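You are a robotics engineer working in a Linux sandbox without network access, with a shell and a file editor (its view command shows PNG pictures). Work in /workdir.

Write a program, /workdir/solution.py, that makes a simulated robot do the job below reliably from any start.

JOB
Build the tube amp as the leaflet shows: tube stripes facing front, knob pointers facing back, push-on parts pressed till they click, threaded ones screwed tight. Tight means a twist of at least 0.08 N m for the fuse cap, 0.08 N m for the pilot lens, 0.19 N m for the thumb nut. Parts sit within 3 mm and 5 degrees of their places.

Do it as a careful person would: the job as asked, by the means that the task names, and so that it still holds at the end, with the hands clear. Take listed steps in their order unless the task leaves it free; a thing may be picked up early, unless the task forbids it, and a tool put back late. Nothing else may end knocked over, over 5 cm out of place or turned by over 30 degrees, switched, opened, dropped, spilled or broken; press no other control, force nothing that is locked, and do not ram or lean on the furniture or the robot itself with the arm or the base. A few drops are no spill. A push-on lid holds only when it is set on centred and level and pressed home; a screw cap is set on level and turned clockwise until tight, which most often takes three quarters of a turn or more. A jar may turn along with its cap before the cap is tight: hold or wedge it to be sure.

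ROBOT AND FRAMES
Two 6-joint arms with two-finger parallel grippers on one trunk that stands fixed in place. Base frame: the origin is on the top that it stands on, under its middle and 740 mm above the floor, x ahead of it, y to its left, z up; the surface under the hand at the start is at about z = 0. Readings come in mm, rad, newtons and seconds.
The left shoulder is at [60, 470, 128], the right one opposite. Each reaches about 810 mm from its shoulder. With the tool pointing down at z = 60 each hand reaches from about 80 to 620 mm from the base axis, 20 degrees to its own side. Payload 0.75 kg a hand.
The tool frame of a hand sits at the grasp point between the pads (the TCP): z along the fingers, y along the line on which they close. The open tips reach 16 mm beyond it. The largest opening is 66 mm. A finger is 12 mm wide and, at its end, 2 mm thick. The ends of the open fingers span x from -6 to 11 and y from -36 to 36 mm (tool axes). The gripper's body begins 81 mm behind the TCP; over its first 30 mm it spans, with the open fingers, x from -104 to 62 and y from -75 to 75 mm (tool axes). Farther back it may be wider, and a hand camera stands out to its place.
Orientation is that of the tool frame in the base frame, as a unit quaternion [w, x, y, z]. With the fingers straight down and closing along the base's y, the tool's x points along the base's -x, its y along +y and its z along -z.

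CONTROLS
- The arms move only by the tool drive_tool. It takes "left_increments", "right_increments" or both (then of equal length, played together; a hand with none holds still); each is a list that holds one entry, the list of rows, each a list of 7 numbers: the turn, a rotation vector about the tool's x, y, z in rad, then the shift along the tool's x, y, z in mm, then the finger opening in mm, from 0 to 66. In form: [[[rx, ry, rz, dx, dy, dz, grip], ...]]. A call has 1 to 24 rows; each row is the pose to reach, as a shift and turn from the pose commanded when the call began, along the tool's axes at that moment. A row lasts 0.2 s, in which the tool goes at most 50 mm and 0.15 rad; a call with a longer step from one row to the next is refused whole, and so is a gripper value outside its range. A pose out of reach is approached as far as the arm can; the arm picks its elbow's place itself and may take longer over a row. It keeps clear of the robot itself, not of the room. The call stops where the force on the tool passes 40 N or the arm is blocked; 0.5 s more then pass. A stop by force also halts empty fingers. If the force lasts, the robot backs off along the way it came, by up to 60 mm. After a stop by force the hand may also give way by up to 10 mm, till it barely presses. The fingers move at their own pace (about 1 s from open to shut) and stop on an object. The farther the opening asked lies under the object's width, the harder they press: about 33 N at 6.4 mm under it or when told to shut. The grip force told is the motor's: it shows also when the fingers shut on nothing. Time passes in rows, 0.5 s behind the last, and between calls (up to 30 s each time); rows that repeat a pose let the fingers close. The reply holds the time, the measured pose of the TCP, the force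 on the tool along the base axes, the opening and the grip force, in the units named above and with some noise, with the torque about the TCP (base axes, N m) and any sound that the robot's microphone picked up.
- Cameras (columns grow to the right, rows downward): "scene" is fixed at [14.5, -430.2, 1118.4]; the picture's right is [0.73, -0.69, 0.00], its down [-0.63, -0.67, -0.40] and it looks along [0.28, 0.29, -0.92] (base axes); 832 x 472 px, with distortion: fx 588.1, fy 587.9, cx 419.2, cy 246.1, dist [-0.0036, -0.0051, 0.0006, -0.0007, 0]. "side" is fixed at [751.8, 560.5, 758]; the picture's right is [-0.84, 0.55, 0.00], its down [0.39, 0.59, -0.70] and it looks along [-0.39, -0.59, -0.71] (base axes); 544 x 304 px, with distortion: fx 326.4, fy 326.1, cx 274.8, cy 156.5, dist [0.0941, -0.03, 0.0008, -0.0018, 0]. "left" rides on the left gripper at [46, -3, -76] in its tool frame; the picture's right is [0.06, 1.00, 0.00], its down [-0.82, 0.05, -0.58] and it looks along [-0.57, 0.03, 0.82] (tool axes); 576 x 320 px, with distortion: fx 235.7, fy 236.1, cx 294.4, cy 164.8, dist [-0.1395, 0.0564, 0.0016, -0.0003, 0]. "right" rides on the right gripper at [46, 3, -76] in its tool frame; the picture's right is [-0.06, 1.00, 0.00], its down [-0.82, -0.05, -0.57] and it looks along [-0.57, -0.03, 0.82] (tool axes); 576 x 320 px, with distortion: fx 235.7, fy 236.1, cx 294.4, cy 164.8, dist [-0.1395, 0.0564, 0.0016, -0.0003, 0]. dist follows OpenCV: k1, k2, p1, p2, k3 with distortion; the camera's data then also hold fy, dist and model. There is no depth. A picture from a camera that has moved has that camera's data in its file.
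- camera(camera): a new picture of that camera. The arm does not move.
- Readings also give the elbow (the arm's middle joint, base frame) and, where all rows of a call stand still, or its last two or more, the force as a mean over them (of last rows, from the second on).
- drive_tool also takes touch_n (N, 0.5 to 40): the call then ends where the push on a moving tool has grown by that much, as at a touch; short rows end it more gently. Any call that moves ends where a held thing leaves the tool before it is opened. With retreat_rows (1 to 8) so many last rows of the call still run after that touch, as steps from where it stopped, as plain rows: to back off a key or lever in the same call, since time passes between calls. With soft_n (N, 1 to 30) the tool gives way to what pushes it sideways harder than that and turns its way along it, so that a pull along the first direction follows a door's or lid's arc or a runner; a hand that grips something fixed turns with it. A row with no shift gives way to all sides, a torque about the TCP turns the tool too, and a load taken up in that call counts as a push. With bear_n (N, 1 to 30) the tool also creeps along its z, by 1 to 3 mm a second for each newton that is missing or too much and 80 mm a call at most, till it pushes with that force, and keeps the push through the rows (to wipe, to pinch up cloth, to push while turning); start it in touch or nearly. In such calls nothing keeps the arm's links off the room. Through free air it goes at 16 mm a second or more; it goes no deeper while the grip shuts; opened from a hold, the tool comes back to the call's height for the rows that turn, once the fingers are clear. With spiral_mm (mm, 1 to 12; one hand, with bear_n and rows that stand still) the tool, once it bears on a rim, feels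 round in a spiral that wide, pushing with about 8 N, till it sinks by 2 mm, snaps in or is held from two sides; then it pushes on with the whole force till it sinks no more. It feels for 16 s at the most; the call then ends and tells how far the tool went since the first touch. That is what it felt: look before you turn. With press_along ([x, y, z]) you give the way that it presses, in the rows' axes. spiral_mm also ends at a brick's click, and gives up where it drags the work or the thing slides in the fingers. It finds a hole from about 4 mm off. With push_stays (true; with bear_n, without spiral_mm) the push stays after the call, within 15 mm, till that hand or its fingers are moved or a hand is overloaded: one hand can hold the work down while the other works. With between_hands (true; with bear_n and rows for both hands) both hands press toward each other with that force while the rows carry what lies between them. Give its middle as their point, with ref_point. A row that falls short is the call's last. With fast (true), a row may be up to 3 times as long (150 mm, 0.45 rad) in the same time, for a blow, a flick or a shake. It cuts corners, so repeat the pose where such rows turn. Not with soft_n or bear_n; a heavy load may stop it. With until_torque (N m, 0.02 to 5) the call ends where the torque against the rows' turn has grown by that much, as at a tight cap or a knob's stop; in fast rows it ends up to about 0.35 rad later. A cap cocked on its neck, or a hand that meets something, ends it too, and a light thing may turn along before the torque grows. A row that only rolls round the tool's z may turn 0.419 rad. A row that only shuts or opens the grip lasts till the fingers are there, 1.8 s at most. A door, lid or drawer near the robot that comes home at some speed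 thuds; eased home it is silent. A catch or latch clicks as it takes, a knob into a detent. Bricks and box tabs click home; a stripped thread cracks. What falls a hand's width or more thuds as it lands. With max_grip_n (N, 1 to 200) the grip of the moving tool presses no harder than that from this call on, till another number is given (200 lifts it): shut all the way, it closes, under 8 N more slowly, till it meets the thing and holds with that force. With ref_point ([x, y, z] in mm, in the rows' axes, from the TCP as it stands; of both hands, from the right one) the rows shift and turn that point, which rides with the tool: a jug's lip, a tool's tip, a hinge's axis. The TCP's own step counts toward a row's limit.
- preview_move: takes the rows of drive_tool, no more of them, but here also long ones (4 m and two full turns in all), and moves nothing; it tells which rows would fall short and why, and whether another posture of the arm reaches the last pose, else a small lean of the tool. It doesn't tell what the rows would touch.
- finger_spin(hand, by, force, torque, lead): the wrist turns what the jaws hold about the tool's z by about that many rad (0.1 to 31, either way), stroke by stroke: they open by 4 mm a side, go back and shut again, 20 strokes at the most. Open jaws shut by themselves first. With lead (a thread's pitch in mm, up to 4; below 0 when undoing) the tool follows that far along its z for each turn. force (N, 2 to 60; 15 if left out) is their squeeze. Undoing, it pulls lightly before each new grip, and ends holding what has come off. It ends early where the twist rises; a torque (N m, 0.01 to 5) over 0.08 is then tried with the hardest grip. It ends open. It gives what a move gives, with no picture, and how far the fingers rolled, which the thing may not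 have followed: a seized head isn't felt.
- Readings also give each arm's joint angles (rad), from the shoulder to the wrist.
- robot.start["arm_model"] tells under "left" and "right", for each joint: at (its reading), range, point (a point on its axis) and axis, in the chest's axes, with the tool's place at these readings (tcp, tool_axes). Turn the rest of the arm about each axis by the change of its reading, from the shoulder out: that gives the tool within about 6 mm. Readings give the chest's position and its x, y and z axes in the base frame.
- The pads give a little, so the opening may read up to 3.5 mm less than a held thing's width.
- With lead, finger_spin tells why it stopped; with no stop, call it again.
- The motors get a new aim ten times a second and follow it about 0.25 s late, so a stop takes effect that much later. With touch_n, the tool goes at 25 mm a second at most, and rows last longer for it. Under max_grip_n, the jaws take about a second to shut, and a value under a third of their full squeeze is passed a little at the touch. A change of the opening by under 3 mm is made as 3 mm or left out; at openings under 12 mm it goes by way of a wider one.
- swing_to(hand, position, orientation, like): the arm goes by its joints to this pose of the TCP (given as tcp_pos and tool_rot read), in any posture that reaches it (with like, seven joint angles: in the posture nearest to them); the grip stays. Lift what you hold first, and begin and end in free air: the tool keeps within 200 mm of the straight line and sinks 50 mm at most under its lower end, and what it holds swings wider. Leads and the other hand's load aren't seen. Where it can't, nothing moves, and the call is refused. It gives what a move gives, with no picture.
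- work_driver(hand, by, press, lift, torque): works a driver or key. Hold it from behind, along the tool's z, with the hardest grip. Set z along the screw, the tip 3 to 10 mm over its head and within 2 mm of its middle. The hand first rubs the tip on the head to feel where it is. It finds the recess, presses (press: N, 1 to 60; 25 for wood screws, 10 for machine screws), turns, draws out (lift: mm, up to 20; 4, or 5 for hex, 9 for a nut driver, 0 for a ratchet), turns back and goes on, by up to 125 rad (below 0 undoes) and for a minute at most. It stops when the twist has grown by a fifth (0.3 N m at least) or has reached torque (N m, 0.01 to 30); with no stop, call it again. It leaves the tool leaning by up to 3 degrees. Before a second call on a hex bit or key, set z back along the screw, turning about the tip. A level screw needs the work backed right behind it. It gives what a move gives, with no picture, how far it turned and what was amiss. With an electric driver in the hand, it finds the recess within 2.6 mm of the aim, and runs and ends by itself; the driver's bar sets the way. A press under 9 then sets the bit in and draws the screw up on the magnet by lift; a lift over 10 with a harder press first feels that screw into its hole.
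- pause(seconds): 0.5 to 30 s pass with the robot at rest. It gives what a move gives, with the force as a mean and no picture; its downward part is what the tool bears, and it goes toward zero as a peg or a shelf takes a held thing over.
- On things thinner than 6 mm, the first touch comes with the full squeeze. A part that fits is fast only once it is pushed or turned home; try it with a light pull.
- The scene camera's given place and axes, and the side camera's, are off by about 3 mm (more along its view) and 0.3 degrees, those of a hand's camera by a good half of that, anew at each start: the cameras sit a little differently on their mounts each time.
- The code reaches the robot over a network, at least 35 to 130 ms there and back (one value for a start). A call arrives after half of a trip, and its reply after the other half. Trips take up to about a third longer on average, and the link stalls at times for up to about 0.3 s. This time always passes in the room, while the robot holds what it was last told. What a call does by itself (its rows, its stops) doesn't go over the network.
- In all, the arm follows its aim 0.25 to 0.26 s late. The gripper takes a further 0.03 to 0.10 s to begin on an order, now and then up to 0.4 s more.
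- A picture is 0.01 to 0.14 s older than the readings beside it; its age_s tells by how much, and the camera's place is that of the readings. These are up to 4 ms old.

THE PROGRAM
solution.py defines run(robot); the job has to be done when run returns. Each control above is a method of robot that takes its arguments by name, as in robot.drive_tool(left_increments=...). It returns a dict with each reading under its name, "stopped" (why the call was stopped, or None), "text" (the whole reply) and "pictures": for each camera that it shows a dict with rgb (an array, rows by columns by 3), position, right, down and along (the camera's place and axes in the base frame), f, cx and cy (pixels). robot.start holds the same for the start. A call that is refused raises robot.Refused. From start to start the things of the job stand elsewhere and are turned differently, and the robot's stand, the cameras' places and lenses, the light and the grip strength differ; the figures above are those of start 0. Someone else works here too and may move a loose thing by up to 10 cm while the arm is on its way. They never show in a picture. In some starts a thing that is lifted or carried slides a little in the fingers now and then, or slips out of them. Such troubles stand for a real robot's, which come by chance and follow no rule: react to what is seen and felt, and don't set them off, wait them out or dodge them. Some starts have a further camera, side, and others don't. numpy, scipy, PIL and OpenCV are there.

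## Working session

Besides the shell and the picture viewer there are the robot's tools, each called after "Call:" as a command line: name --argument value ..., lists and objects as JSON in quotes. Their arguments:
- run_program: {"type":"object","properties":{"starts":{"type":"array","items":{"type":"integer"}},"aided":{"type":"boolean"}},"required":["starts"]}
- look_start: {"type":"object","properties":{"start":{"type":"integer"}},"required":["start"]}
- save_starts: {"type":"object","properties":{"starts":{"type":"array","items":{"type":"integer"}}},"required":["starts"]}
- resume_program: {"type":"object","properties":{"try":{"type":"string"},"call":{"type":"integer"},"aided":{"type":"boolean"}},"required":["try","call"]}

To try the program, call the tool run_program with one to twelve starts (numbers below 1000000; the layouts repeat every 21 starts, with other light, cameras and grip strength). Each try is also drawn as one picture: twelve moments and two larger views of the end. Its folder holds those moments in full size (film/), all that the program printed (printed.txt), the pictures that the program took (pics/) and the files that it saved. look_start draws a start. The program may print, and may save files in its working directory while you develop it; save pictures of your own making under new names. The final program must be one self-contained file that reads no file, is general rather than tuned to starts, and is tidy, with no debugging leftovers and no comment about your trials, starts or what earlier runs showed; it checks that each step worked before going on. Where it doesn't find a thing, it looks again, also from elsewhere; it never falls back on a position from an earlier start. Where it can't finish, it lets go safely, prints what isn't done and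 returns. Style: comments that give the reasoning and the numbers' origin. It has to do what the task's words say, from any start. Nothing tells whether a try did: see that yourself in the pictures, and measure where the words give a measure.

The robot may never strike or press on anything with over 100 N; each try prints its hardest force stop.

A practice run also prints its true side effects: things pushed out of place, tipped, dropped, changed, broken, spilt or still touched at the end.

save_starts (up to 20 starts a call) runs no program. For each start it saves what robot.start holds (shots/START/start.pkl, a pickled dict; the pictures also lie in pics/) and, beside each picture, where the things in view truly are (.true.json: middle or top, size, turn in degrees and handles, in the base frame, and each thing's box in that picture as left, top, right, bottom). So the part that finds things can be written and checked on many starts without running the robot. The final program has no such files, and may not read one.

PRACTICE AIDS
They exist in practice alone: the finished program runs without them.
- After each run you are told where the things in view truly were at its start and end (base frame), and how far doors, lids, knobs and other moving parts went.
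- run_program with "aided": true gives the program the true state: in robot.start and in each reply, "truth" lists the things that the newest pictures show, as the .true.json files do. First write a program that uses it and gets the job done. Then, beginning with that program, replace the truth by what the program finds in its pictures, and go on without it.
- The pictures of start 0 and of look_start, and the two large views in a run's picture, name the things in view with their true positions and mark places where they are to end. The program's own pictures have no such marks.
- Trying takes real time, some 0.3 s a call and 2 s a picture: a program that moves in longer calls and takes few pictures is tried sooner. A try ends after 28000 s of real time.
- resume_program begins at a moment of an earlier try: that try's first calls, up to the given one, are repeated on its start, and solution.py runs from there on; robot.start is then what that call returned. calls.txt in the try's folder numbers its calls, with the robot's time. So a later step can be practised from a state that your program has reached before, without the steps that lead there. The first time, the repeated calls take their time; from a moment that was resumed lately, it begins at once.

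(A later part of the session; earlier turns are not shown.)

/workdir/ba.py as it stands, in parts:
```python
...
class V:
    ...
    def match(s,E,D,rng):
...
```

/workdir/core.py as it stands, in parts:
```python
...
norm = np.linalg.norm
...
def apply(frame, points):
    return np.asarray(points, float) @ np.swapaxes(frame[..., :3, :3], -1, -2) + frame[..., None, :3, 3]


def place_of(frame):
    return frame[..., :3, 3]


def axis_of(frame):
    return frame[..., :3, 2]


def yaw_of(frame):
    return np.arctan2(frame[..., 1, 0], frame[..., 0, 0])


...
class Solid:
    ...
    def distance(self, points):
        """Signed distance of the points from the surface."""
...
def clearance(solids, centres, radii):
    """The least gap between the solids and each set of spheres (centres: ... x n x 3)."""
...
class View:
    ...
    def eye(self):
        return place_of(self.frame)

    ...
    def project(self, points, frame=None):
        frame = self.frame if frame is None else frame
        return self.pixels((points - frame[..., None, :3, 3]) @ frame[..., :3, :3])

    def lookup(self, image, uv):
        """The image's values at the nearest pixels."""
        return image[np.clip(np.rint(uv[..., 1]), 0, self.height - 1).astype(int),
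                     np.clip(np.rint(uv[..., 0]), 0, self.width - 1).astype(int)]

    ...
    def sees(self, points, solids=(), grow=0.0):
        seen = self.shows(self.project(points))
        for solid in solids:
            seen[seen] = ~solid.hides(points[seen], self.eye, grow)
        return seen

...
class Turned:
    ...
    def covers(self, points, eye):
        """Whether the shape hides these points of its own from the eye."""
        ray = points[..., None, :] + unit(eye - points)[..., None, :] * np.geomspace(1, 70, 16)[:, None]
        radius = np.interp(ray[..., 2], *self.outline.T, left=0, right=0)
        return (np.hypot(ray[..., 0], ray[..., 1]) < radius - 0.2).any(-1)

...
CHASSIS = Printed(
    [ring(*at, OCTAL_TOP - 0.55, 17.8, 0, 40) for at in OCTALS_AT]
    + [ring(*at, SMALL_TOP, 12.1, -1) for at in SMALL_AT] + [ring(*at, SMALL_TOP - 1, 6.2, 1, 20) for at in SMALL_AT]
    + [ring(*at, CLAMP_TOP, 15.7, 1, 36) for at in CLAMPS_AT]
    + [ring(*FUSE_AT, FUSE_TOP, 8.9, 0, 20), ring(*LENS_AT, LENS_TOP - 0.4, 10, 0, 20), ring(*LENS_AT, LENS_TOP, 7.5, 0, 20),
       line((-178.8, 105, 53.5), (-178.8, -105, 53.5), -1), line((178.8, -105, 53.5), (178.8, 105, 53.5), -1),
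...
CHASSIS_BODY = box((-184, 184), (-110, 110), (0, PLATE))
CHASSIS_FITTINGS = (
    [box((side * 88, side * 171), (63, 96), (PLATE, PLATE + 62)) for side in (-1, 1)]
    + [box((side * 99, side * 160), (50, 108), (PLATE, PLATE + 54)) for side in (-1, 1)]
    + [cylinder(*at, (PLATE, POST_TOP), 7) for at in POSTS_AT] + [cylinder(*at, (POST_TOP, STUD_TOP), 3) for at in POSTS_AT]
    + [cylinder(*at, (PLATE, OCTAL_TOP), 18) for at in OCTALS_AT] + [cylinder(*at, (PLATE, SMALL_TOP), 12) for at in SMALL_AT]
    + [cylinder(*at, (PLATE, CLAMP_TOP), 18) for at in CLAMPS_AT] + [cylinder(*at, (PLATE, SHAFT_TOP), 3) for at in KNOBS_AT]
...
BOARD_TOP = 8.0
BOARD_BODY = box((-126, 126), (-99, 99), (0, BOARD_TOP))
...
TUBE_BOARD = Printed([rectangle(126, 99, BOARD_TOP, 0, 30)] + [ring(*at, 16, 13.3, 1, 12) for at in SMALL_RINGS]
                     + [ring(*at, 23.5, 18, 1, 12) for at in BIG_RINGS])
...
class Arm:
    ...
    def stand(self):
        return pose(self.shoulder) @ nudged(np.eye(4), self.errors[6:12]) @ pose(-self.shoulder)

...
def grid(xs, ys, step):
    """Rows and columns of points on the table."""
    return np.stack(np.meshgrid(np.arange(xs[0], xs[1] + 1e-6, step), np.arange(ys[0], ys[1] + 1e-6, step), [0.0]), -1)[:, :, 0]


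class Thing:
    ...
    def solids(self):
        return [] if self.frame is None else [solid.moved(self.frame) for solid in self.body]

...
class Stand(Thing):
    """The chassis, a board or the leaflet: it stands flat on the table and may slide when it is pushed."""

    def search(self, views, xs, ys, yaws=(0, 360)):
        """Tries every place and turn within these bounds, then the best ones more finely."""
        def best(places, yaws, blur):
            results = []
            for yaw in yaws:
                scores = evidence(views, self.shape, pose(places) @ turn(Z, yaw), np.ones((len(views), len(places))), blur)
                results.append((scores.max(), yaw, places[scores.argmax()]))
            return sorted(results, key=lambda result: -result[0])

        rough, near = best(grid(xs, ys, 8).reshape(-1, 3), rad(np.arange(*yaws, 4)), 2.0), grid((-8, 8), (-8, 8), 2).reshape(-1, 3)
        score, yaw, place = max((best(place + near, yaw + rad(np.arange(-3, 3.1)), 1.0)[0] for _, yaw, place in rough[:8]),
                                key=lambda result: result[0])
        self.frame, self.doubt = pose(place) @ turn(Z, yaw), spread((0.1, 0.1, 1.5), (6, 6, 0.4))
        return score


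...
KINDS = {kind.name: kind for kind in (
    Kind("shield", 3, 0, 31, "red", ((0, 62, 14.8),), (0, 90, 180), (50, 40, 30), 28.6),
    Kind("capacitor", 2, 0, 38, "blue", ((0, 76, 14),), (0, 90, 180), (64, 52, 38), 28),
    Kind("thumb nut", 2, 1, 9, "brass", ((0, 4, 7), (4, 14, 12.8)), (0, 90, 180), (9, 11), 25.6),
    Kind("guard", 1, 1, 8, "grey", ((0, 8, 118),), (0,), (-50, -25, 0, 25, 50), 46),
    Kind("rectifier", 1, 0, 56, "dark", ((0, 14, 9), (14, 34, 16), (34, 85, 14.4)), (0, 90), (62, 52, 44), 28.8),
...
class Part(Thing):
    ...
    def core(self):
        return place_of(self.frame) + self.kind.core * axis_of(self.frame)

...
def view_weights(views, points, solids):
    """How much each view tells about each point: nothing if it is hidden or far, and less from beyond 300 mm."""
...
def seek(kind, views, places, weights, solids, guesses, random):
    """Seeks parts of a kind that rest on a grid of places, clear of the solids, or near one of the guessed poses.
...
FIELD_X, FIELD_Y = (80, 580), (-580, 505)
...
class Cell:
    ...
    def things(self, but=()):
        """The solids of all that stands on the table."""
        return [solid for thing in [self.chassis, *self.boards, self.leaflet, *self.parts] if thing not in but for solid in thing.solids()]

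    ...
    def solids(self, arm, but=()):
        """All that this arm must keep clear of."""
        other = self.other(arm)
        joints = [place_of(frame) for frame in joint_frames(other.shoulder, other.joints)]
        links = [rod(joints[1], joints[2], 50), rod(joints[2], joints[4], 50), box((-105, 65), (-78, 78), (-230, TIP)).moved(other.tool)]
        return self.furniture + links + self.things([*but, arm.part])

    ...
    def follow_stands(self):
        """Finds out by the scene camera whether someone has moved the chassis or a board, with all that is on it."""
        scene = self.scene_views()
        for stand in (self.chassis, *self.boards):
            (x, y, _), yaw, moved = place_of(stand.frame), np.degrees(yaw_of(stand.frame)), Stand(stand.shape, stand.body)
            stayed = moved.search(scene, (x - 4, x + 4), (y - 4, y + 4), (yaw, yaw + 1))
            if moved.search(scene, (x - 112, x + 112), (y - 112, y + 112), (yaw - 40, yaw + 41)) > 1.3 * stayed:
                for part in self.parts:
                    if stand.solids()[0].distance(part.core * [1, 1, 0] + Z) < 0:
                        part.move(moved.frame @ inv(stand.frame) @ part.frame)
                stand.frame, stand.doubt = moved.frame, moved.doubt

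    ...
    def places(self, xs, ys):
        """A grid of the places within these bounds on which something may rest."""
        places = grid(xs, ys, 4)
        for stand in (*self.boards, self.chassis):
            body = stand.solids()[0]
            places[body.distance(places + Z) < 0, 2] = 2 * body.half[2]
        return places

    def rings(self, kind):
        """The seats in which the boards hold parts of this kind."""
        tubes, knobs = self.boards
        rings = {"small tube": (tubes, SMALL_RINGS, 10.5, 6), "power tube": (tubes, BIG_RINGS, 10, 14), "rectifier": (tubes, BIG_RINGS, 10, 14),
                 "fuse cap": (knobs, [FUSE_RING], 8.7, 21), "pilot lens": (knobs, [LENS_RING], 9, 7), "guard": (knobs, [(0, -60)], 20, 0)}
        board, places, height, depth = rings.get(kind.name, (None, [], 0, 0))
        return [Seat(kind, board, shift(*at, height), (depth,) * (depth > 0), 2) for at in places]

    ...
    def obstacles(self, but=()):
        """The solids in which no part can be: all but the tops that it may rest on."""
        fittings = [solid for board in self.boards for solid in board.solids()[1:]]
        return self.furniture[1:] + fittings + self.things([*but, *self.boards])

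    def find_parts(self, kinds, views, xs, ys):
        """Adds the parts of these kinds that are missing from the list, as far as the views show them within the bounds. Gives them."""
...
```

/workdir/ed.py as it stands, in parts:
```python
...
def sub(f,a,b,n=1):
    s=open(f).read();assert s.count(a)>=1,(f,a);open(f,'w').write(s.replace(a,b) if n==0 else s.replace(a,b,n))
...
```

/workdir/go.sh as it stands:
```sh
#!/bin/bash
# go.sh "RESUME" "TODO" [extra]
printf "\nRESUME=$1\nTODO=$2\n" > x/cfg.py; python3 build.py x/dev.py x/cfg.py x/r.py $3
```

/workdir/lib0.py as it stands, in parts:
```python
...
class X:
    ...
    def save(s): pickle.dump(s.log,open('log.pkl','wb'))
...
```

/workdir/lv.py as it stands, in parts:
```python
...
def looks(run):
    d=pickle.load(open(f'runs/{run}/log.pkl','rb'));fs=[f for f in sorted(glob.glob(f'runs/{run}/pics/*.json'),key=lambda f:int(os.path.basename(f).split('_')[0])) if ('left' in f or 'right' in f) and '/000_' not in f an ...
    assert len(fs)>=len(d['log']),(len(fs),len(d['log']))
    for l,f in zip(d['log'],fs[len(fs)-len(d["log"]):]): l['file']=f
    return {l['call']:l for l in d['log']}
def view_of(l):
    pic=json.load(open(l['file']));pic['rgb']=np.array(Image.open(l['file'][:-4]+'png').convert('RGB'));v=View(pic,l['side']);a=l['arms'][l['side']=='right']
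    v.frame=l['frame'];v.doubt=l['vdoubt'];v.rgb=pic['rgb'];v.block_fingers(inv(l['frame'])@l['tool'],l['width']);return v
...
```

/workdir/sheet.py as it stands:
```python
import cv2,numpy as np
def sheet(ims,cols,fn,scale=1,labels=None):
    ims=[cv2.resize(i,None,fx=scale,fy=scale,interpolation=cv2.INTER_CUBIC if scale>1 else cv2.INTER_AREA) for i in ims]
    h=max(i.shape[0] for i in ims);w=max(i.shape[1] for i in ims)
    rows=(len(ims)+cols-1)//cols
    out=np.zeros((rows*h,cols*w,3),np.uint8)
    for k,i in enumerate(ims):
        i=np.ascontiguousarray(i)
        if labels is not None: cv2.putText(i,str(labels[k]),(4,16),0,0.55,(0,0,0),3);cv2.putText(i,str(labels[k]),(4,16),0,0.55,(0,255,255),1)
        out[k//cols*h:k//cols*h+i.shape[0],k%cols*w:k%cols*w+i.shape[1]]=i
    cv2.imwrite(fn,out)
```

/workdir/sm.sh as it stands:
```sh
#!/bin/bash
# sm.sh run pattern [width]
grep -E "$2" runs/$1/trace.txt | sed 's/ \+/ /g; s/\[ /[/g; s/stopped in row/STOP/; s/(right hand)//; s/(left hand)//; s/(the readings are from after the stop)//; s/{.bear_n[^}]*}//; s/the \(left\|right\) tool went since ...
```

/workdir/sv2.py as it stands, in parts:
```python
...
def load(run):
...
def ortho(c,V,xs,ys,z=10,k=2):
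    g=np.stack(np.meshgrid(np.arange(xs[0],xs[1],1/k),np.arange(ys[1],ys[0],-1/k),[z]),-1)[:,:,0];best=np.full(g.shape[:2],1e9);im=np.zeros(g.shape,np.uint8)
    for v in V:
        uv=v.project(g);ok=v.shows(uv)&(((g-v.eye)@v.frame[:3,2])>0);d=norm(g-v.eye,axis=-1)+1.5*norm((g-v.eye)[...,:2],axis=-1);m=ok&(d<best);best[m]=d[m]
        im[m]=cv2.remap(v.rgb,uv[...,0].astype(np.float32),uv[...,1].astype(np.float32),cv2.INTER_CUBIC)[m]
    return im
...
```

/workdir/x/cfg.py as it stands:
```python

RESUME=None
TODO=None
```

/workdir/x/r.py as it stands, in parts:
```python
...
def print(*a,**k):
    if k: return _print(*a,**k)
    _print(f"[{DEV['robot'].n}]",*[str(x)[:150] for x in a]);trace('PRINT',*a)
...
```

View /workdir/v/a.png

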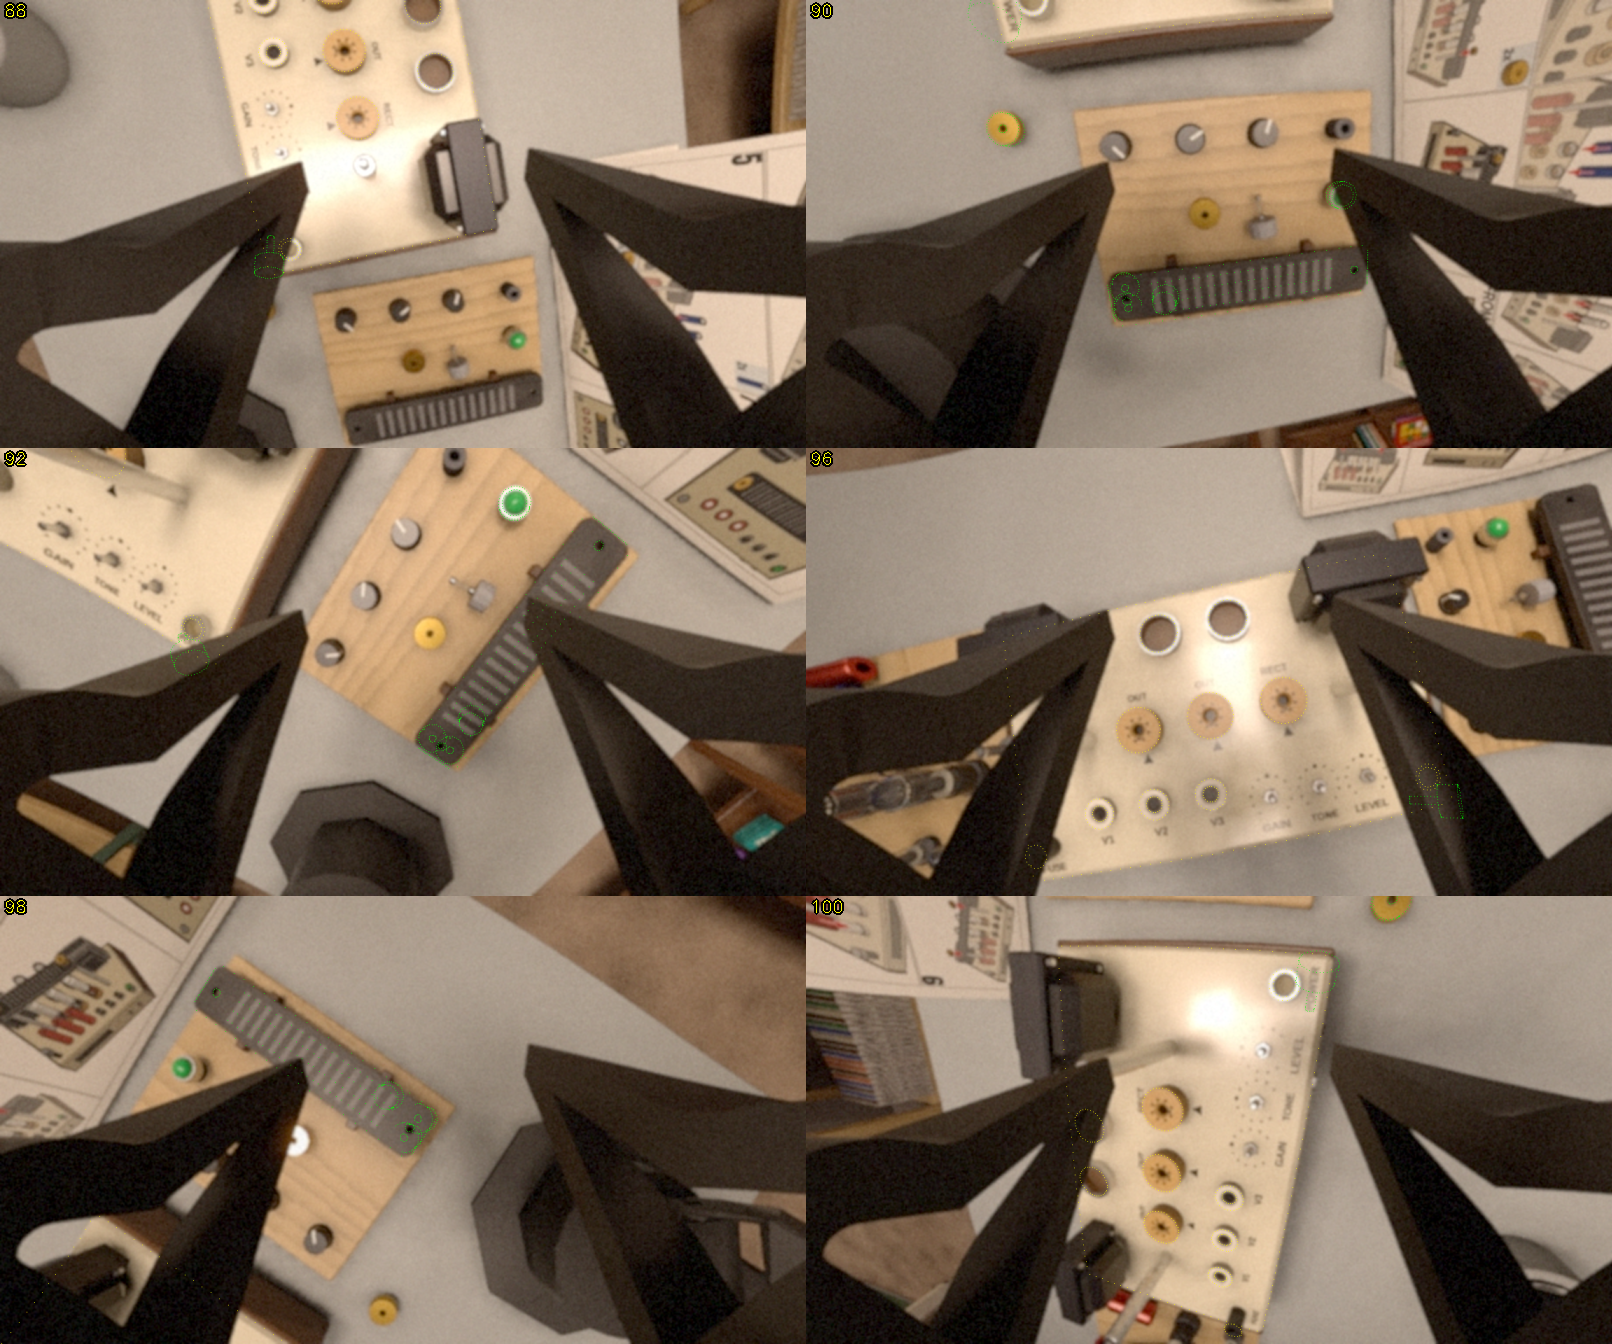

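```bash
cd /workdir && sed -n 1,94p src/c_view.py; cat sva.py
```

```text
# ------------------------------------------------------------------------------------------------
# Pictures, and fitting the edges of a model to them
# ------------------------------------------------------------------------------------------------

PAINTS = ("red", "blue", "green", "orange", "brass", "grey", "dark", "glint")


def paint_maps(rgb):
    """Which of the paints each pixel may be, a bit for each. Ratios of colours don't change with the light: the grey table has
    about 0.1 for log red/green and -0.13 for log blue/green in every camera, the boards' wood 0.33 and -0.43."""
    red, green, blue = np.moveaxis(cv2.GaussianBlur(np.log(rgb + 12), (0, 0), 0.8), -1, 0)
    warm, cold = red - green, blue - green
    grey, dark = (warm < 0.45) & (np.abs(cold + 0.1) < 0.21), (warm < 0.6) & (cold < 0.1) & (green < np.log(65))
    glint = cv2.dilate(np.abs(cv2.Laplacian(blue, -1)), np.ones((3, 3))) > 0.1
    return np.packbits([warm > 0.7, cold > 0.2, (warm < -0.15) & (cold < -0.2), (warm > 0.48) & (cold < -0.3),
                        (np.abs(warm - 0.27) < 0.37) & (cold < -0.6), grey, dark, glint], 0, bitorder="little")[0]


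def ring(x, y, z, radius, polarity=0, count=28):
    """Edge points of a level circle. An edge point is a row of position, tangent and polarity:
    +1 where the picture gets lighter outward, -1 where darker, 0 where that depends on the light."""
    a = np.linspace(0, 2 * np.pi, count, endpoint=False)
    c, s, zero = np.cos(a), np.sin(a), np.zeros(count)
    return np.c_[x + radius * c, y + radius * s, z + zero, -s, c, zero, polarity + zero]


def line(start, end, polarity=0, count=25):
    """Edge points of a straight line; "outward" is to its right, seen from above."""
    tangent = unit(np.subtract(end, start, dtype=float))
    return np.c_[np.linspace(start, end, count), np.tile(tangent, (count, 1)), np.full(count, polarity)]


def moved_edges(frame, edges):
    return np.c_[apply(frame, edges[:, :3]), edges[:, 3:6] @ frame[:3, :3].T, edges[:, 6]]


def camera_pose(picture):
    axes = np.array([picture["right"], picture["down"], picture["along"]], float).T
    return pose(picture["position"], rotation(rotation_vector(axes)))


class View:
    """A picture with its lens and the camera's pose in the world."""

    def __init__(self, picture, camera):
        self.camera, self.frame = camera, camera_pose(picture)
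        self.joints, self.tracked = None, False  # for a hand's camera: its arm's posture, and whether it made out the chassis
        rgb = np.asarray(picture["rgb"], np.float32)
        self.height, self.width = rgb.shape[:2]
        self.focal = np.array([picture["f"], picture.get("fy", picture["f"])], float)
        self.centre = np.array([picture["cx"], picture["cy"]], float)
        self.dist = np.array(picture.get("dist", np.zeros(5)), float)
        self.blocked = np.zeros(rgb.shape[:2], bool)
        # In logarithms an edge is as strong in the shade as in the light; the 25 keeps the grain of black down.
        self.log, self.paints = cv2.GaussianBlur(np.log(rgb + 25), (0, 0), 0.7), paint_maps(rgb)
        self.doubt = spread(0.3, 3)  # of the camera's pose
        self.known_slopes = {}

    @property
    def eye(self):
        return place_of(self.frame)

    def pixels(self, local):
        """Pixels of points given in the camera's axes; far outside the picture if they can't be seen."""
        depth = np.maximum(local[..., 2], 1e-3)
        x, y = local[..., 0] / depth, local[..., 1] / depth
        k1, k2, p1, p2, k3 = self.dist
        r2 = np.minimum(x * x + y * y, 4.0)  # the lens polynomial holds only within the picture
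        gain = 1 + r2 * (k1 + r2 * (k2 + r2 * k3))
        bent = np.stack([x * gain + 2 * p1 * x * y + p2 * (r2 + 2 * x * x),
                         y * gain + 2 * p2 * x * y + p1 * (r2 + 2 * y * y)], -1)
        return np.clip(bent * self.focal + self.centre, -5000, 5000)

    def project(self, points, frame=None):
        frame = self.frame if frame is None else frame
        return self.pixels((points - frame[..., None, :3, 3]) @ frame[..., :3, :3])

    def lookup(self, image, uv):
        """The image's values at the nearest pixels."""
        return image[np.clip(np.rint(uv[..., 1]), 0, self.height - 1).astype(int),
                     np.clip(np.rint(uv[..., 0]), 0, self.width - 1).astype(int)]

    def shows(self, uv):
        """Whether these pixels are in the picture and not covered by the hand's own fingers."""
        inside = (uv > 2).all(-1) & (uv[..., 0] < self.width - 3) & (uv[..., 1] < self.height - 3)
        return inside & ~self.lookup(self.blocked, uv)

    def sees(self, points, solids=(), grow=0.0):
        seen = self.shows(self.project(points))
        for solid in solids:
            seen[seen] = ~solid.hides(points[seen], self.eye, grow)
        return seen

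# uniform loader of survey data: load(run) -> cell without parts, views
from lv import *
import sv2,sv
RUNS=['023_start0','032_start1','033_start2','032_start3','033_start4','033_start5','032_start6','033_start7','033_start8','033_start9','033_start10','033_start11','022_start12','022_start13','022_start14','032_start15','032_start16','022_start18',
      '022_start1','022_start2','022_start3','022_start4','022_start6','022_start7','023_start5','023_start8','023_start10','031_start15','031_start16','031_start3','031_start9','032_start2','032_start4','032_start9']
def load(run):
    if run.startswith('022'):
        c0,V,T,d=sv.load(int(run[9:]));V=[v for v in V if v.camera!='scene']
        c0.leaflet.search([v for v in V if v.eye[1]<-150],(460,580),(-480,-340),(-16,17));c0.unseen=[]
        for v,l in zip(V,[l for l in d['log'] if l['side']!='scene']): v.rgb=l['pic']['rgb']
        c0.find_parts([],V,(80,90),(0,10));return c0,V
    c,V,P=sv2.load(run);return c,V
```

```bash
cd /workdir && cat > t73.py <<'E'
# colour of the chassis plate, table and board wood for each run and camera
from lv import *
import re
def chroma(v,pts,S):
    ok=v.sees(pts,S)&(norm(pts-v.eye,axis=1)<400)
    if ok.sum()<15: return None
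    px=np.log(v.lookup(v.rgb.astype(float),v.project(pts[ok]))+12);px=px[px.max(1)<np.log(255)]
    if len(px)<10: return None
    return np.r_[np.median(px[:,0]-px[:,1]),np.median(px[:,2]-px[:,1]),np.median(px[:,1])]
for run in sorted(os.listdir('runs')):
    if not re.match('03[2-5]',run) or not os.path.exists(f'runs/{run}/log.pkl'): continue
    L=looks(run);row=run[1:3]+'_'+run[9:].rjust(3)
    for side in('left','right'):
        ls=[l for l in L.values() if l['side']==side and 'get_to_know' in l['tag'] and 'inspect' not in l['tag']][::2]
        res=[[],[],[]]
        for l in ls:
            v=view_of(l);ch=Stand(CHASSIS,[CHASSIS_BODY,*CHASSIS_FITTINGS],l['stands'][0][0]);B=[Stand(TUBE_BOARD,[BOARD_BODY],l['stands'][i][0]) for i in(1,2)]
            S=ch.solids();T=grid((100,450),(-400,400),15).reshape(-1,3);T=T[clearance(S[:1]+[b.solids()[0] for b in B],T[:,None]+Z,0)>15]
            for r,pts in zip(res,(apply(ch.frame,grid((-170,170),(-100,40),10).reshape(-1,3)+56.5*Z),T,np.vstack([apply(b.frame,grid((-120,120),(-20,90),10).reshape(-1,3)+8.5*Z) for b in B]))):
                c=chroma(v,pts,S)
                if c is not None: r.append(c)
        row+=' || '+' '.join('%d,%d,%d'%tuple(np.median(r,0)*[100,100,10]) if r else '-' for r in res)+' sd%d'%(100*np.std(np.array(res[0])[:,:2],0).max())
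    print(row)
E
python3 t73.py
```

```text
32_  1 || 19,-27,52 13,-14,48 31,-44,48 sd0 || 17,-26,52 10,-14,49 29,-42,49 sd0
32_ 15 || 11,-17,52 5,-4,49 23,-32,47 sd0 || 13,-18,52 7,-6,49 26,-36,48 sd0
32_ 16 || 17,-27,52 10,-13,49 29,-41,45 sd1 || 14,-24,50 8,-11,48 28,-43,47 sd0
32_  2 || 20,-26,51 14,-12,48 31,-38,45 sd0 || 16,-23,52 10,-11,50 29,-41,49 sd0
32_  3 || 13,-25,52 7,-12,49 24,-38,47 sd0 || 14,-26,53 8,-13,50 27,-44,48 sd0
32_  4 || 19,-25,52 13,-12,49 32,-41,47 sd0 || 16,-21,50 10,-9,47 29,-40,47 sd0
32_  6 || 14,-22,52 8,-9,48 26,-35,47 sd0 || 5,-18,52 0,-5,48 19,-38,48 sd0
32_  9 || 16,-26,51 10,-13,46 28,-37,44 sd0 || 14,-26,50 8,-13,47 26,-42,47 sd0
33_ 10 || 16,-26,52 10,-12,48 27,-39,46 sd0 || 17,-27,51 11,-14,50 30,-46,50 sd0
33_ 11 || 17,-25,52 12,-12,48 29,-38,45 sd0 || 19,-26,50 13,-14,47 32,-44,46 sd0
33_  2 || 20,-25,51 14,-12,48 32,-40,45 sd0 || 16,-23,52 10,-10,50 29,-41,48 sd0
33_  4 || 19,-25,52 13,-13,48 32,-36,47 sd0 || 16,-22,50 10,-9,47 29,-40,47 sd0
33_  5 || 14,-21,52 9,-8,49 28,-39,46 sd0 || 15,-22,51 9,-9,48 29,-41,47 sd0
33_  7 || 18,-26,51 12,-13,47 30,-42,42 sd0 || 15,-26,51 9,-13,48 28,-44,47 sd0
33_  8 || 14,-27,52 8,-14,48 26,-39,46 sd0 || 13,-21,51 7,-8,48 27,-40,47 sd0
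33_  9 || 16,-26,51 10,-13,47 29,-46,45 sd0 || 14,-26,50 8,-13,48 27,-44,47 sd0
35_105 || 15,-26,52 9,-13,50 27,-42,48 sd0 || 15,-24,52 9,-11,49 28,-41,48 sd0
35_117 || 19,-25,52 13,-12,49 30,-37,47 sd0 || 18,-24,52 12,-11,50 30,-41,49 sd0
35_118 || 15,-24,51 8,-11,47 28,-42,44 sd0 || 16,-25,51 9,-12,48 28,-42,48 sd0
35_119 || 17,-27,52 11,-14,48 30,-42,44 sd0 || 17,-27,51 11,-14,48 30,-44,46 sd0
35_122 || 14,-25,52 8,-12,48 27,-41,46 sd0 || 20,-27,50 14,-14,48 34,-45,46 sd0
35_123 || 22,-27,52 15,-13,48 34,-41,46 sd0 || 17,-25,52 11,-12,49 30,-44,48 sd0
35_124 || 16,-25,52 10,-12,49 29,-42,45 sd0 || 16,-25,50 10,-13,48 29,-42,47 sd0
35_125 || 6,-19,53 0,-7,51 17,-31,49 sd0 || 15,-25,51 9,-12,48 28,-42,48 sd0
```

```bash
cd /workdir && cat sv2.py; cat t52.py | head -30
```

```text
# survey data of a full run: load(run) -> cell (no parts), views, found parts
from lv import *
def load(run):
    d=pickle.load(open(f'runs/{run}/log.pkl','rb'));n=int(run.split('start')[1])%21
    class R: start=dict(pickle.load(open(f'shots/{n}/start.pkl','rb')),**d['start'])
    c=Cell(R);st=d['snap'][0]
    for a,x in zip(c.arms,st['arms']): a.errors,a.doubt=x['errors'],x['doubt'];a.joints=a.joints_for(shift(200,np.sign(a.shoulder[1])*560,300)@HAND_DOWN)
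    for s,(f,x) in zip((c.chassis,*c.boards,c.leaflet),st['stands']): s.frame,s.doubt=f,x
    V=[]
    for k,l in looks(run).items():
        if k<=st['call']: v=view_of(l);v.joints=l['joints'];v.call=k;c.arms[l['side']=='right'].locate(v);V.append(v)
    c.unseen=[];return c,V,parts_of(st)
def ortho(c,V,xs,ys,z=10,k=2):
    g=np.stack(np.meshgrid(np.arange(xs[0],xs[1],1/k),np.arange(ys[1],ys[0],-1/k),[z]),-1)[:,:,0];best=np.full(g.shape[:2],1e9);im=np.zeros(g.shape,np.uint8)
    for v in V:
        uv=v.project(g);ok=v.shows(uv)&(((g-v.eye)@v.frame[:3,2])>0);d=norm(g-v.eye,axis=-1)+1.5*norm((g-v.eye)[...,:2],axis=-1);m=ok&(d<best);best[m]=d[m]
        im[m]=cv2.remap(v.rgb,uv[...,0].astype(np.float32),uv[...,1].astype(np.float32),cv2.INTER_CUBIC)[m]
    return im
if __name__=='__main__':
    ims=[]
    for r in sys.argv[1:]:
        c,V,P=load(r);im=ortho(c,V,(60,620),(-600,-180),k=1.1);ims.append(im);print(r,[(p.kind.name,p.core.round()) for p in P if p.kind.name in('fuse cap','pilot lens','thumb nut')])
    sheet(ims,2,'v/a.png',1,sys.argv[1:])
from sva import *
SM=('thumb nut','knob','pilot lens','fuse cap');out={}
for r in RUNS[int(sys.argv[1])::2]:
    c,V=load(r);V=[v for v in V if v.eye[1]<0];xs,ys=FIELD_X,(-580,-150)
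    c.find_parts([KINDS['guard']],V,xs,ys);pl=c.places(xs,ys);w=view_weights(V,pl+15*Z,c.things());out[r]={}
    for n in SM:
        k=KINDS[n];F=seek(k,V,pl,w,c.obstacles(),[s.frame for s in c.rings(k)],c.random);out[r][n]=[(s,f) for s,f in F if s>.2]
    pickle.dump(out,open(f'/tmp/c{sys.argv[1]}.pkl','wb'))
```

```bash
cd /workdir && cat > t74.py <<'E'
from sv2 import *
c,V,P=load(sys.argv[1]);V=[v for v in V if 1]
print(len(V),[ (v.call,int(v.tracked)) for v in V if v.eye[1]<0][:3])
xs,ys=FIELD_X,(-580,-150)
c.find_parts([KINDS['guard']],V,xs,ys);pl=c.places(xs,ys);w=view_weights(V,pl+15*Z,c.things())
for n in('thumb nut','knob','fuse cap'):
    k=KINDS[n];F=seek(k,V,pl,w,c.obstacles(),[s.frame for s in c.rings(k)],c.random)
    print(n,[(round(100*s),apply(f,[k.core*Z])[0].round().astype(int).tolist()) for s,f in F[:8]])
for p in [(378,-329,19),(318,-326,19),(255,-325,19),(321,-388,17)]:
    ww=view_weights(V,np.array([p],float),c.things())[:,0];print(p,[(v.call,round(x,2),v.project(np.array([p],float))[0].round().tolist()) for v,x in zip(V,ww) if x])
Image.fromarray(ortho(c,V,(150,520),(-520,-250),z=20,k=2.5)).save('v/a.png')
E
python3 t74.py 035_start123
```

```text
45 [(17, 0), (69, 0), (72, 0)]
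thumb nut [(70, [321, -389, 18]), (67, [172, -297, 9]), (66, [321, -388, 18]), (62, [324, -390, 13]), (61, [322, -389, 14]), (58, [320, -390, 13]), (55, [171, -298, 7]), (55, [321, -389, 12])]
knob [(65, [258, -325, 20]), (60, [377, -329, 21]), (58, [319, -326, 20]), (50, [258, -324, 10]), (41, [318, -327, 8]), (38, [370, -407, 21]), (35, [260, -323, 17]), (32, [323, -327, 14])]
fuse cap [(46, [370, -405, 19]), (41, [258, -325, 14]), (37, [369, -407, 23]), (36, [370, -407, 20]), (35, [319, -326, 14]), (34, [370, -407, 20]), (33, [259, -325, 17]), (32, [369, -407, 14])]
(378, -329, 19) [(72, np.float64(0.79), [432.0, 68.0]), (82, np.float64(0.63), [287.0, 251.0]), (85, np.float64(0.51), [180.0, 81.0]), (88, np.float64(0.66), [324.0, 216.0]), (90, np.float64(1.0), [327.0, 95.0]), (92, np.float64(1.0), [290.0, 61.0]), (96, np.float64(0.58), [464.0, 109.0]), (103, np.float64(1.0), [279.0, 19.0]), (127, np.float64(1.0), [461.0, 62.0]), (130, np.float64(1.0), [318.0, 179.0])]
(318, -326, 19) [(80, np.float64(1.0), [272.0, 315.0]), (82, np.float64(0.8), [259.0, 239.0]), (85, np.float64(0.63), [193.0, 54.0]), (88, np.float64(0.68), [285.0, 223.0]), (90, np.float64(1.0), [274.0, 99.0]), (92, np.float64(1.0), [260.0, 105.0]), (110, np.float64(0.91), [356.0, 212.0]), (114, np.float64(1.0), [254.0, 282.0]), (130, np.float64(1.0), [363.0, 198.0])]
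(255, -325, 19) [(17, np.float64(0.84), [369.0, 213.0]), (80, np.float64(1.0), [213.0, 294.0]), (82, np.float64(1.0), [222.0, 224.0]), (85, np.float64(0.77), [208.0, 16.0]), (88, np.float64(0.66), [244.0, 231.0]), (90, np.float64(1.0), [218.0, 106.0]), (92, np.float64(1.0), [234.0, 149.0]), (98, np.float64(0.92), [229.0, 246.0]), (105, np.float64(0.8), [402.0, 286.0]), (110, np.float64(0.98), [307.0, 212.0]), (114, np.float64(1.0), [266.0, 217.0])]
(321, -388, 17) [(82, np.float64(0.74), [241.0, 283.0]), (85, np.float64(0.53), [162.0, 24.0]), (88, np.float64(0.58), [295.0, 258.0]), (90, np.float64(1.0), [284.0, 152.0]), (92, np.float64(1.0), [306.0, 132.0]), (103, np.float64(1.0), [202.0, 38.0]), (110, np.float64(0.81), [357.0, 259.0]), (114, np.float64(1.0), [191.0, 271.0])]
```

```bash
cd /workdir && cat > t75.py <<'E'
from sv2 import *
c,V,P=load(sys.argv[1]);V=[v for v in V if v.call<126]
L=looks(sys.argv[1]);l=L[123];print([(place_of(f).round(1),np.degrees(yaw_of(f)).round(),axis_of(f).round(3)) for f,_ in l['stands'] if f is not None])
print([(place_of(s.frame).round(1),np.degrees(yaw_of(s.frame)).round(),axis_of(s.frame).round(3)) for s in (c.chassis,*c.boards,c.leaflet)])
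print([(p.kind.name,p.core.round().tolist()) for p in P])
for p in c.find_parts(KINDS.values(),V,FIELD_X,FIELD_Y): print(p.kind.name,p.core.round(),axis_of(p.frame).round(1),end='; ')
E
python3 t75.py 035_start123
```

```text
[(array([316., -72.,   0.]), np.float64(-90.0), array([0., 0., 1.])), (array([330., 250.,   0.]), np.float64(1.0), array([0., 0., 1.])), (array([ 348., -396.,    0.]), np.float64(-3.0), array([0., 0., 1.]))]
[(array([316., -72.,   0.]), np.float64(-90.0), array([0., 0., 1.])), (array([334.5, 249.6,  -1.4]), np.float64(0.0), array([-0., -0.,  1.])), (array([ 353.6, -401.3,    1.1]), np.float64(1.0), array([-0., -0.,  1.])), (array([ 507.5, -418.2,    0.3]), np.float64(0.0), array([0., 0., 1.]))]
[('shield', [434.0, 128.0, 14.0]), ('shield', [441.0, 330.0, 23.0]), ('shield', [382.0, 183.0, 22.0]), ('capacitor', [397.0, 340.0, 22.0]), ('capacitor', [363.0, 284.0, 23.0]), ('thumb nut', [172.0, -297.0, 10.0]), ('guard', [348.0, -456.0, 29.0]), ('rectifier', [304.0, 311.0, 66.0]), ('power tube', [304.0, 249.0, 72.0]), ('power tube', [304.0, 187.0, 69.0]), ('small tube', [240.0, 312.0, 56.0]), ('small tube', [239.0, 187.0, 57.0]), ('small tube', [239.0, 250.0, 57.0]), ('knob', [238.0, -464.0, 14.0]), ('knob', [241.0, -444.0, 14.0]), ('knob', [274.0, -464.0, 18.0]), ('pilot lens', [440.0, -387.0, 25.0]), ('fuse cap', [214.0, -238.0, 71.0])]
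shield [434. 129.  15.] [ 1.  -0.3  0. ]; shield [382. 183.  22.] [-1.  0.  0.]; shield [441. 330.  24.] [ 0.1 -1.   0. ]; capacitor [363. 285.  23.] [ 0.9  0.5 -0. ]; capacitor [396. 341.  21.] [ 0.5 -0.8  0.1]; thumb nut [ 172. -296.   10.] [0.1 0.1 1. ]; guard [ 348. -455.   28.] [ 0. -0.  1.]; rectifier [304. 312.  64.] [ 0. -0.  1.]; power tube [303. 250.  70.] [ 0. -0.  1.]; power tube [304. 187.  70.] [0. 0. 1.]; small tube [239. 311.  56.] [-0. -0.  1.]; small tube [240. 250.  56.] [0. 0. 1.]; small tube [238. 187.  55.] [-0. -0.  1.]; pilot lens [ 441. -387.   26.] [-0.1  0.2  1. ]; fuse cap [ 213. -234.   68.] [-1.   0.1  0. ]; 
```

```bash
cd /workdir && cat > /tmp/e.py <<'E'
import sys;sys.path.insert(0,'/workdir')
from ed import *
sub('e_things','''    def search(self, views, xs, ys, yaws=(0, 360)):''','''    def covers(self, points):
        """Whether these points lie over or under its body."""
        return self.solids()[0].distance(points * [1, 1, 0] + BOARD_TOP / 2 * Z) < 0

    def search(self, views, xs, ys, yaws=(0, 360)):''')
sub('f_cell','''                    if stand.solids()[0].distance(part.core * [1, 1, 0] + Z) < 0:''','''                    if stand.covers(part.core):''')
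sub('f_cell','''            body = stand.solids()[0]
            places[body.distance(places + Z) < 0, 2] = 2 * body.half[2]
''','''            places[stand.covers(places), 2] = 2 * stand.body[0].half[2]
''')
E
cat ed.py; python3 /tmp/e.py; ./go.sh None None; python3 t75.py 035_start123 | tail -1; echo; ./sm.sh 035_start122 "SEAT|EXAMINE|INSPECT|FIND_PARTS|PRINT|PLAN " 175 | awk '{n=substr($1,2)+0; if((n>120&&n<190))print}' | grep -v "FILL TROUBLE"; ./sm.sh 035_start118 "SEAT|EXAMINE|INSPECT|FIND_PARTS|PRINT|PLAN " 175 | awk '{n=substr($1,2)+0; if((n>835&&n<900))print}' | grep -v "FILL TROUBLE"
```

```text
import os;os.chdir('/workdir')
def sub(f,a,b,n=1):
    s=open(f).read();assert s.count(a)>=1,(f,a);open(f,'w').write(s.replace(a,b) if n==0 else s.replace(a,b,n))
def between(f,a,b,new):
    s=open(f).read();i=s.index(a);j=s.index(b,i) if b else len(s);open(f,'w').write(s[:i]+new+s[j:])
2310 lines
shield [434. 129.  15.] [ 1.  -0.3  0. ]; shield [382. 183.  22.] [-1.  0.  0.]; shield [441. 330.  24.] [ 0.1 -1.   0. ]; capacitor [363. 285.  23.] [ 0.9  0.5 -0. ]; capacitor [396. 341.  21.] [ 0.5 -0.8  0.1]; thumb nut [ 172. -296.   10.] [0.1 0.1 1. ]; guard [ 348. -455.   28.] [ 0. -0.  1.]; rectifier [304. 312.  64.] [ 0. -0.  1.]; power tube [303. 250.  70.] [ 0. -0.  1.]; power tube [304. 187.  70.] [0. 0. 1.]; small tube [239. 311.  56.] [-0. -0.  1.]; small tube [240. 250.  56.] [0. 0. 1.]; small tube [238. 187.  55.] [-0. -0.  1.]; pilot lens [ 441. -387.   26.] [-0.1  0.2  1. ]; fuse cap [ 213. -234.   68.] [-1.   0.1  0. ]; 
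[129] FIND_PARTS missing [] guard@[345. -456. 28.] ax[-0. 0. 100.] rectifier@[298. 308. 67.] ax[2. -1. 100.] pilot lens@[403. -385. 27.] ax[-12. -7. 99.] fuse cap@[434. -327. 
[134] EXAMINE pilot lens v2 [145, 14, 100]
[134] EXAMINE fuse cap v2 [76, 2, 100]
[134] INSPECT pilot lens@[402. -385. 24.] ax[-0. 0. 100.] 
[134] SEAT 0 fuse cap
[138] EXAMINE fuse cap v2 [108, 10, 100]
[141] EXAMINE fuse cap v3 [89, 8, 100]
[143] EXAMINE fuse cap v4 [80, 4, 100]
[143] INSPECT TROUBLE the fuse cap@[433. -321. 21.] ax[30. -87. 38.] 
[143] PRINT Trouble: the fuse cap is not where it seemed to be.
[158] FIND_PARTS missing [] fuse cap@[430. -300. 22.] ax[-98. -19. -2.]
[163] EXAMINE fuse cap v2 [124, 18, 100]
[163] INSPECT fuse cap@[430. -302. 21.] ax[-97. -24. -0.] 
[163] SEAT 0 fuse cap
[167] EXAMINE fuse cap v2 [133, 17, 100]
[167] INSPECT fuse cap@[429. -302. 21.] ax[-97. -24. 0.] 
[178] EXAMINE fuse cap v2 [93, 1, 100]
[181] EXAMINE fuse cap v3 [100, 1, 100]
[183] EXAMINE fuse cap v4 [127, 8, 100]
[183] INSPECT fuse cap@[398. -308. 20.] ax[-97. -26. -0.] 
[183] PLAN fuse cap right cost 4.4 tilt 0/0 at [-2.5 0.1 28. ] to [66. -204.2 12.1] stroke 0.0
[837] CHECK_SEATED 0.6 rel[-0.2 0.3 0.6] tilt0.0 yaw180 TRUE-est [-0.3 0.8 -0.6] tilt 0/0 yaw 0
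[837] SEAT 17 thumb nut
[842] EXAMINE thumb nut v2 [18, 0, 100]
[845] EXAMINE thumb nut v3 [12, 0, 100]
[845] INSPECT TROUBLE the thumb nut@[190. -294. 16.] ax[32. 84. 43.] 
[845] PRINT Trouble: the thumb nut is not where it seemed to be.
[861] FIND_PARTS missing [] thumb nut@[147. -211. 9.] ax[2. -4. 100.]
[866] EXAMINE thumb nut v2 [166, 18, 100]
[866] INSPECT thumb nut@[148. -211. 9.] ax[0. 0. 100.] 
[866] SEAT 17 thumb nut
[870] EXAMINE thumb nut v2 [164, 17, 100]
[870] INSPECT thumb nut@[148. -211. 8.] ax[0. 0. 100.] 
[870] PLAN thumb nut right cost 2.3 tilt 15/15 at [-0. -0.6 13.4] to seat stroke 1.2Traceback (most recent call last):
  File "/tmp/e.py", line 3, in <module>
    sub('e_things','''    def search(self, views, xs, ys, yaws=(0, 360)):''','''    def covers(self, points):
    ~~~^^^^^^^^^^^^^^^^^^^^^^^^^^^^^^^^^^^^^^^^^^^^^^^^^^^^^^^^^^^^^^^^^^^^^^^^^^^^^^^^^^^^^^^^^^^^^^^^^^^^^^
            """Whether these points lie over or under its body."""
            ^^^^^^^^^^^^^^^^^^^^^^^^^^^^^^^^^^^^^^^^^^^^^^^^^^^^^^
            return self.solids()[0].distance(points * [1, 1, 0] + BOARD_TOP / 2 * Z) < 0
            ^^^^^^^^^^^^^^^^^^^^^^^^^^^^^^^^^^^^^^^^^^^^^^^^^^^^^^^^^^^^^^^^^^^^^^^^^^^^
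    
    
        def search(self, views, xs, ys, yaws=(0, 360)):''')
        ^^^^^^^^^^^^^^^^^^^^^^^^^^^^^^^^^^^^^^^^^^^^^^^^^^^
  File "/workdir/ed.py", line 3, in sub
    s=open(f).read();assert s.count(a)>=1,(f,a);open(f,'w').write(s.replace(a,b) if n==0 else s.replace(a,b,n))
      ~~~~^^^
FileNotFoundError: [Errno 2] No such file or directory: 'e_things'
```

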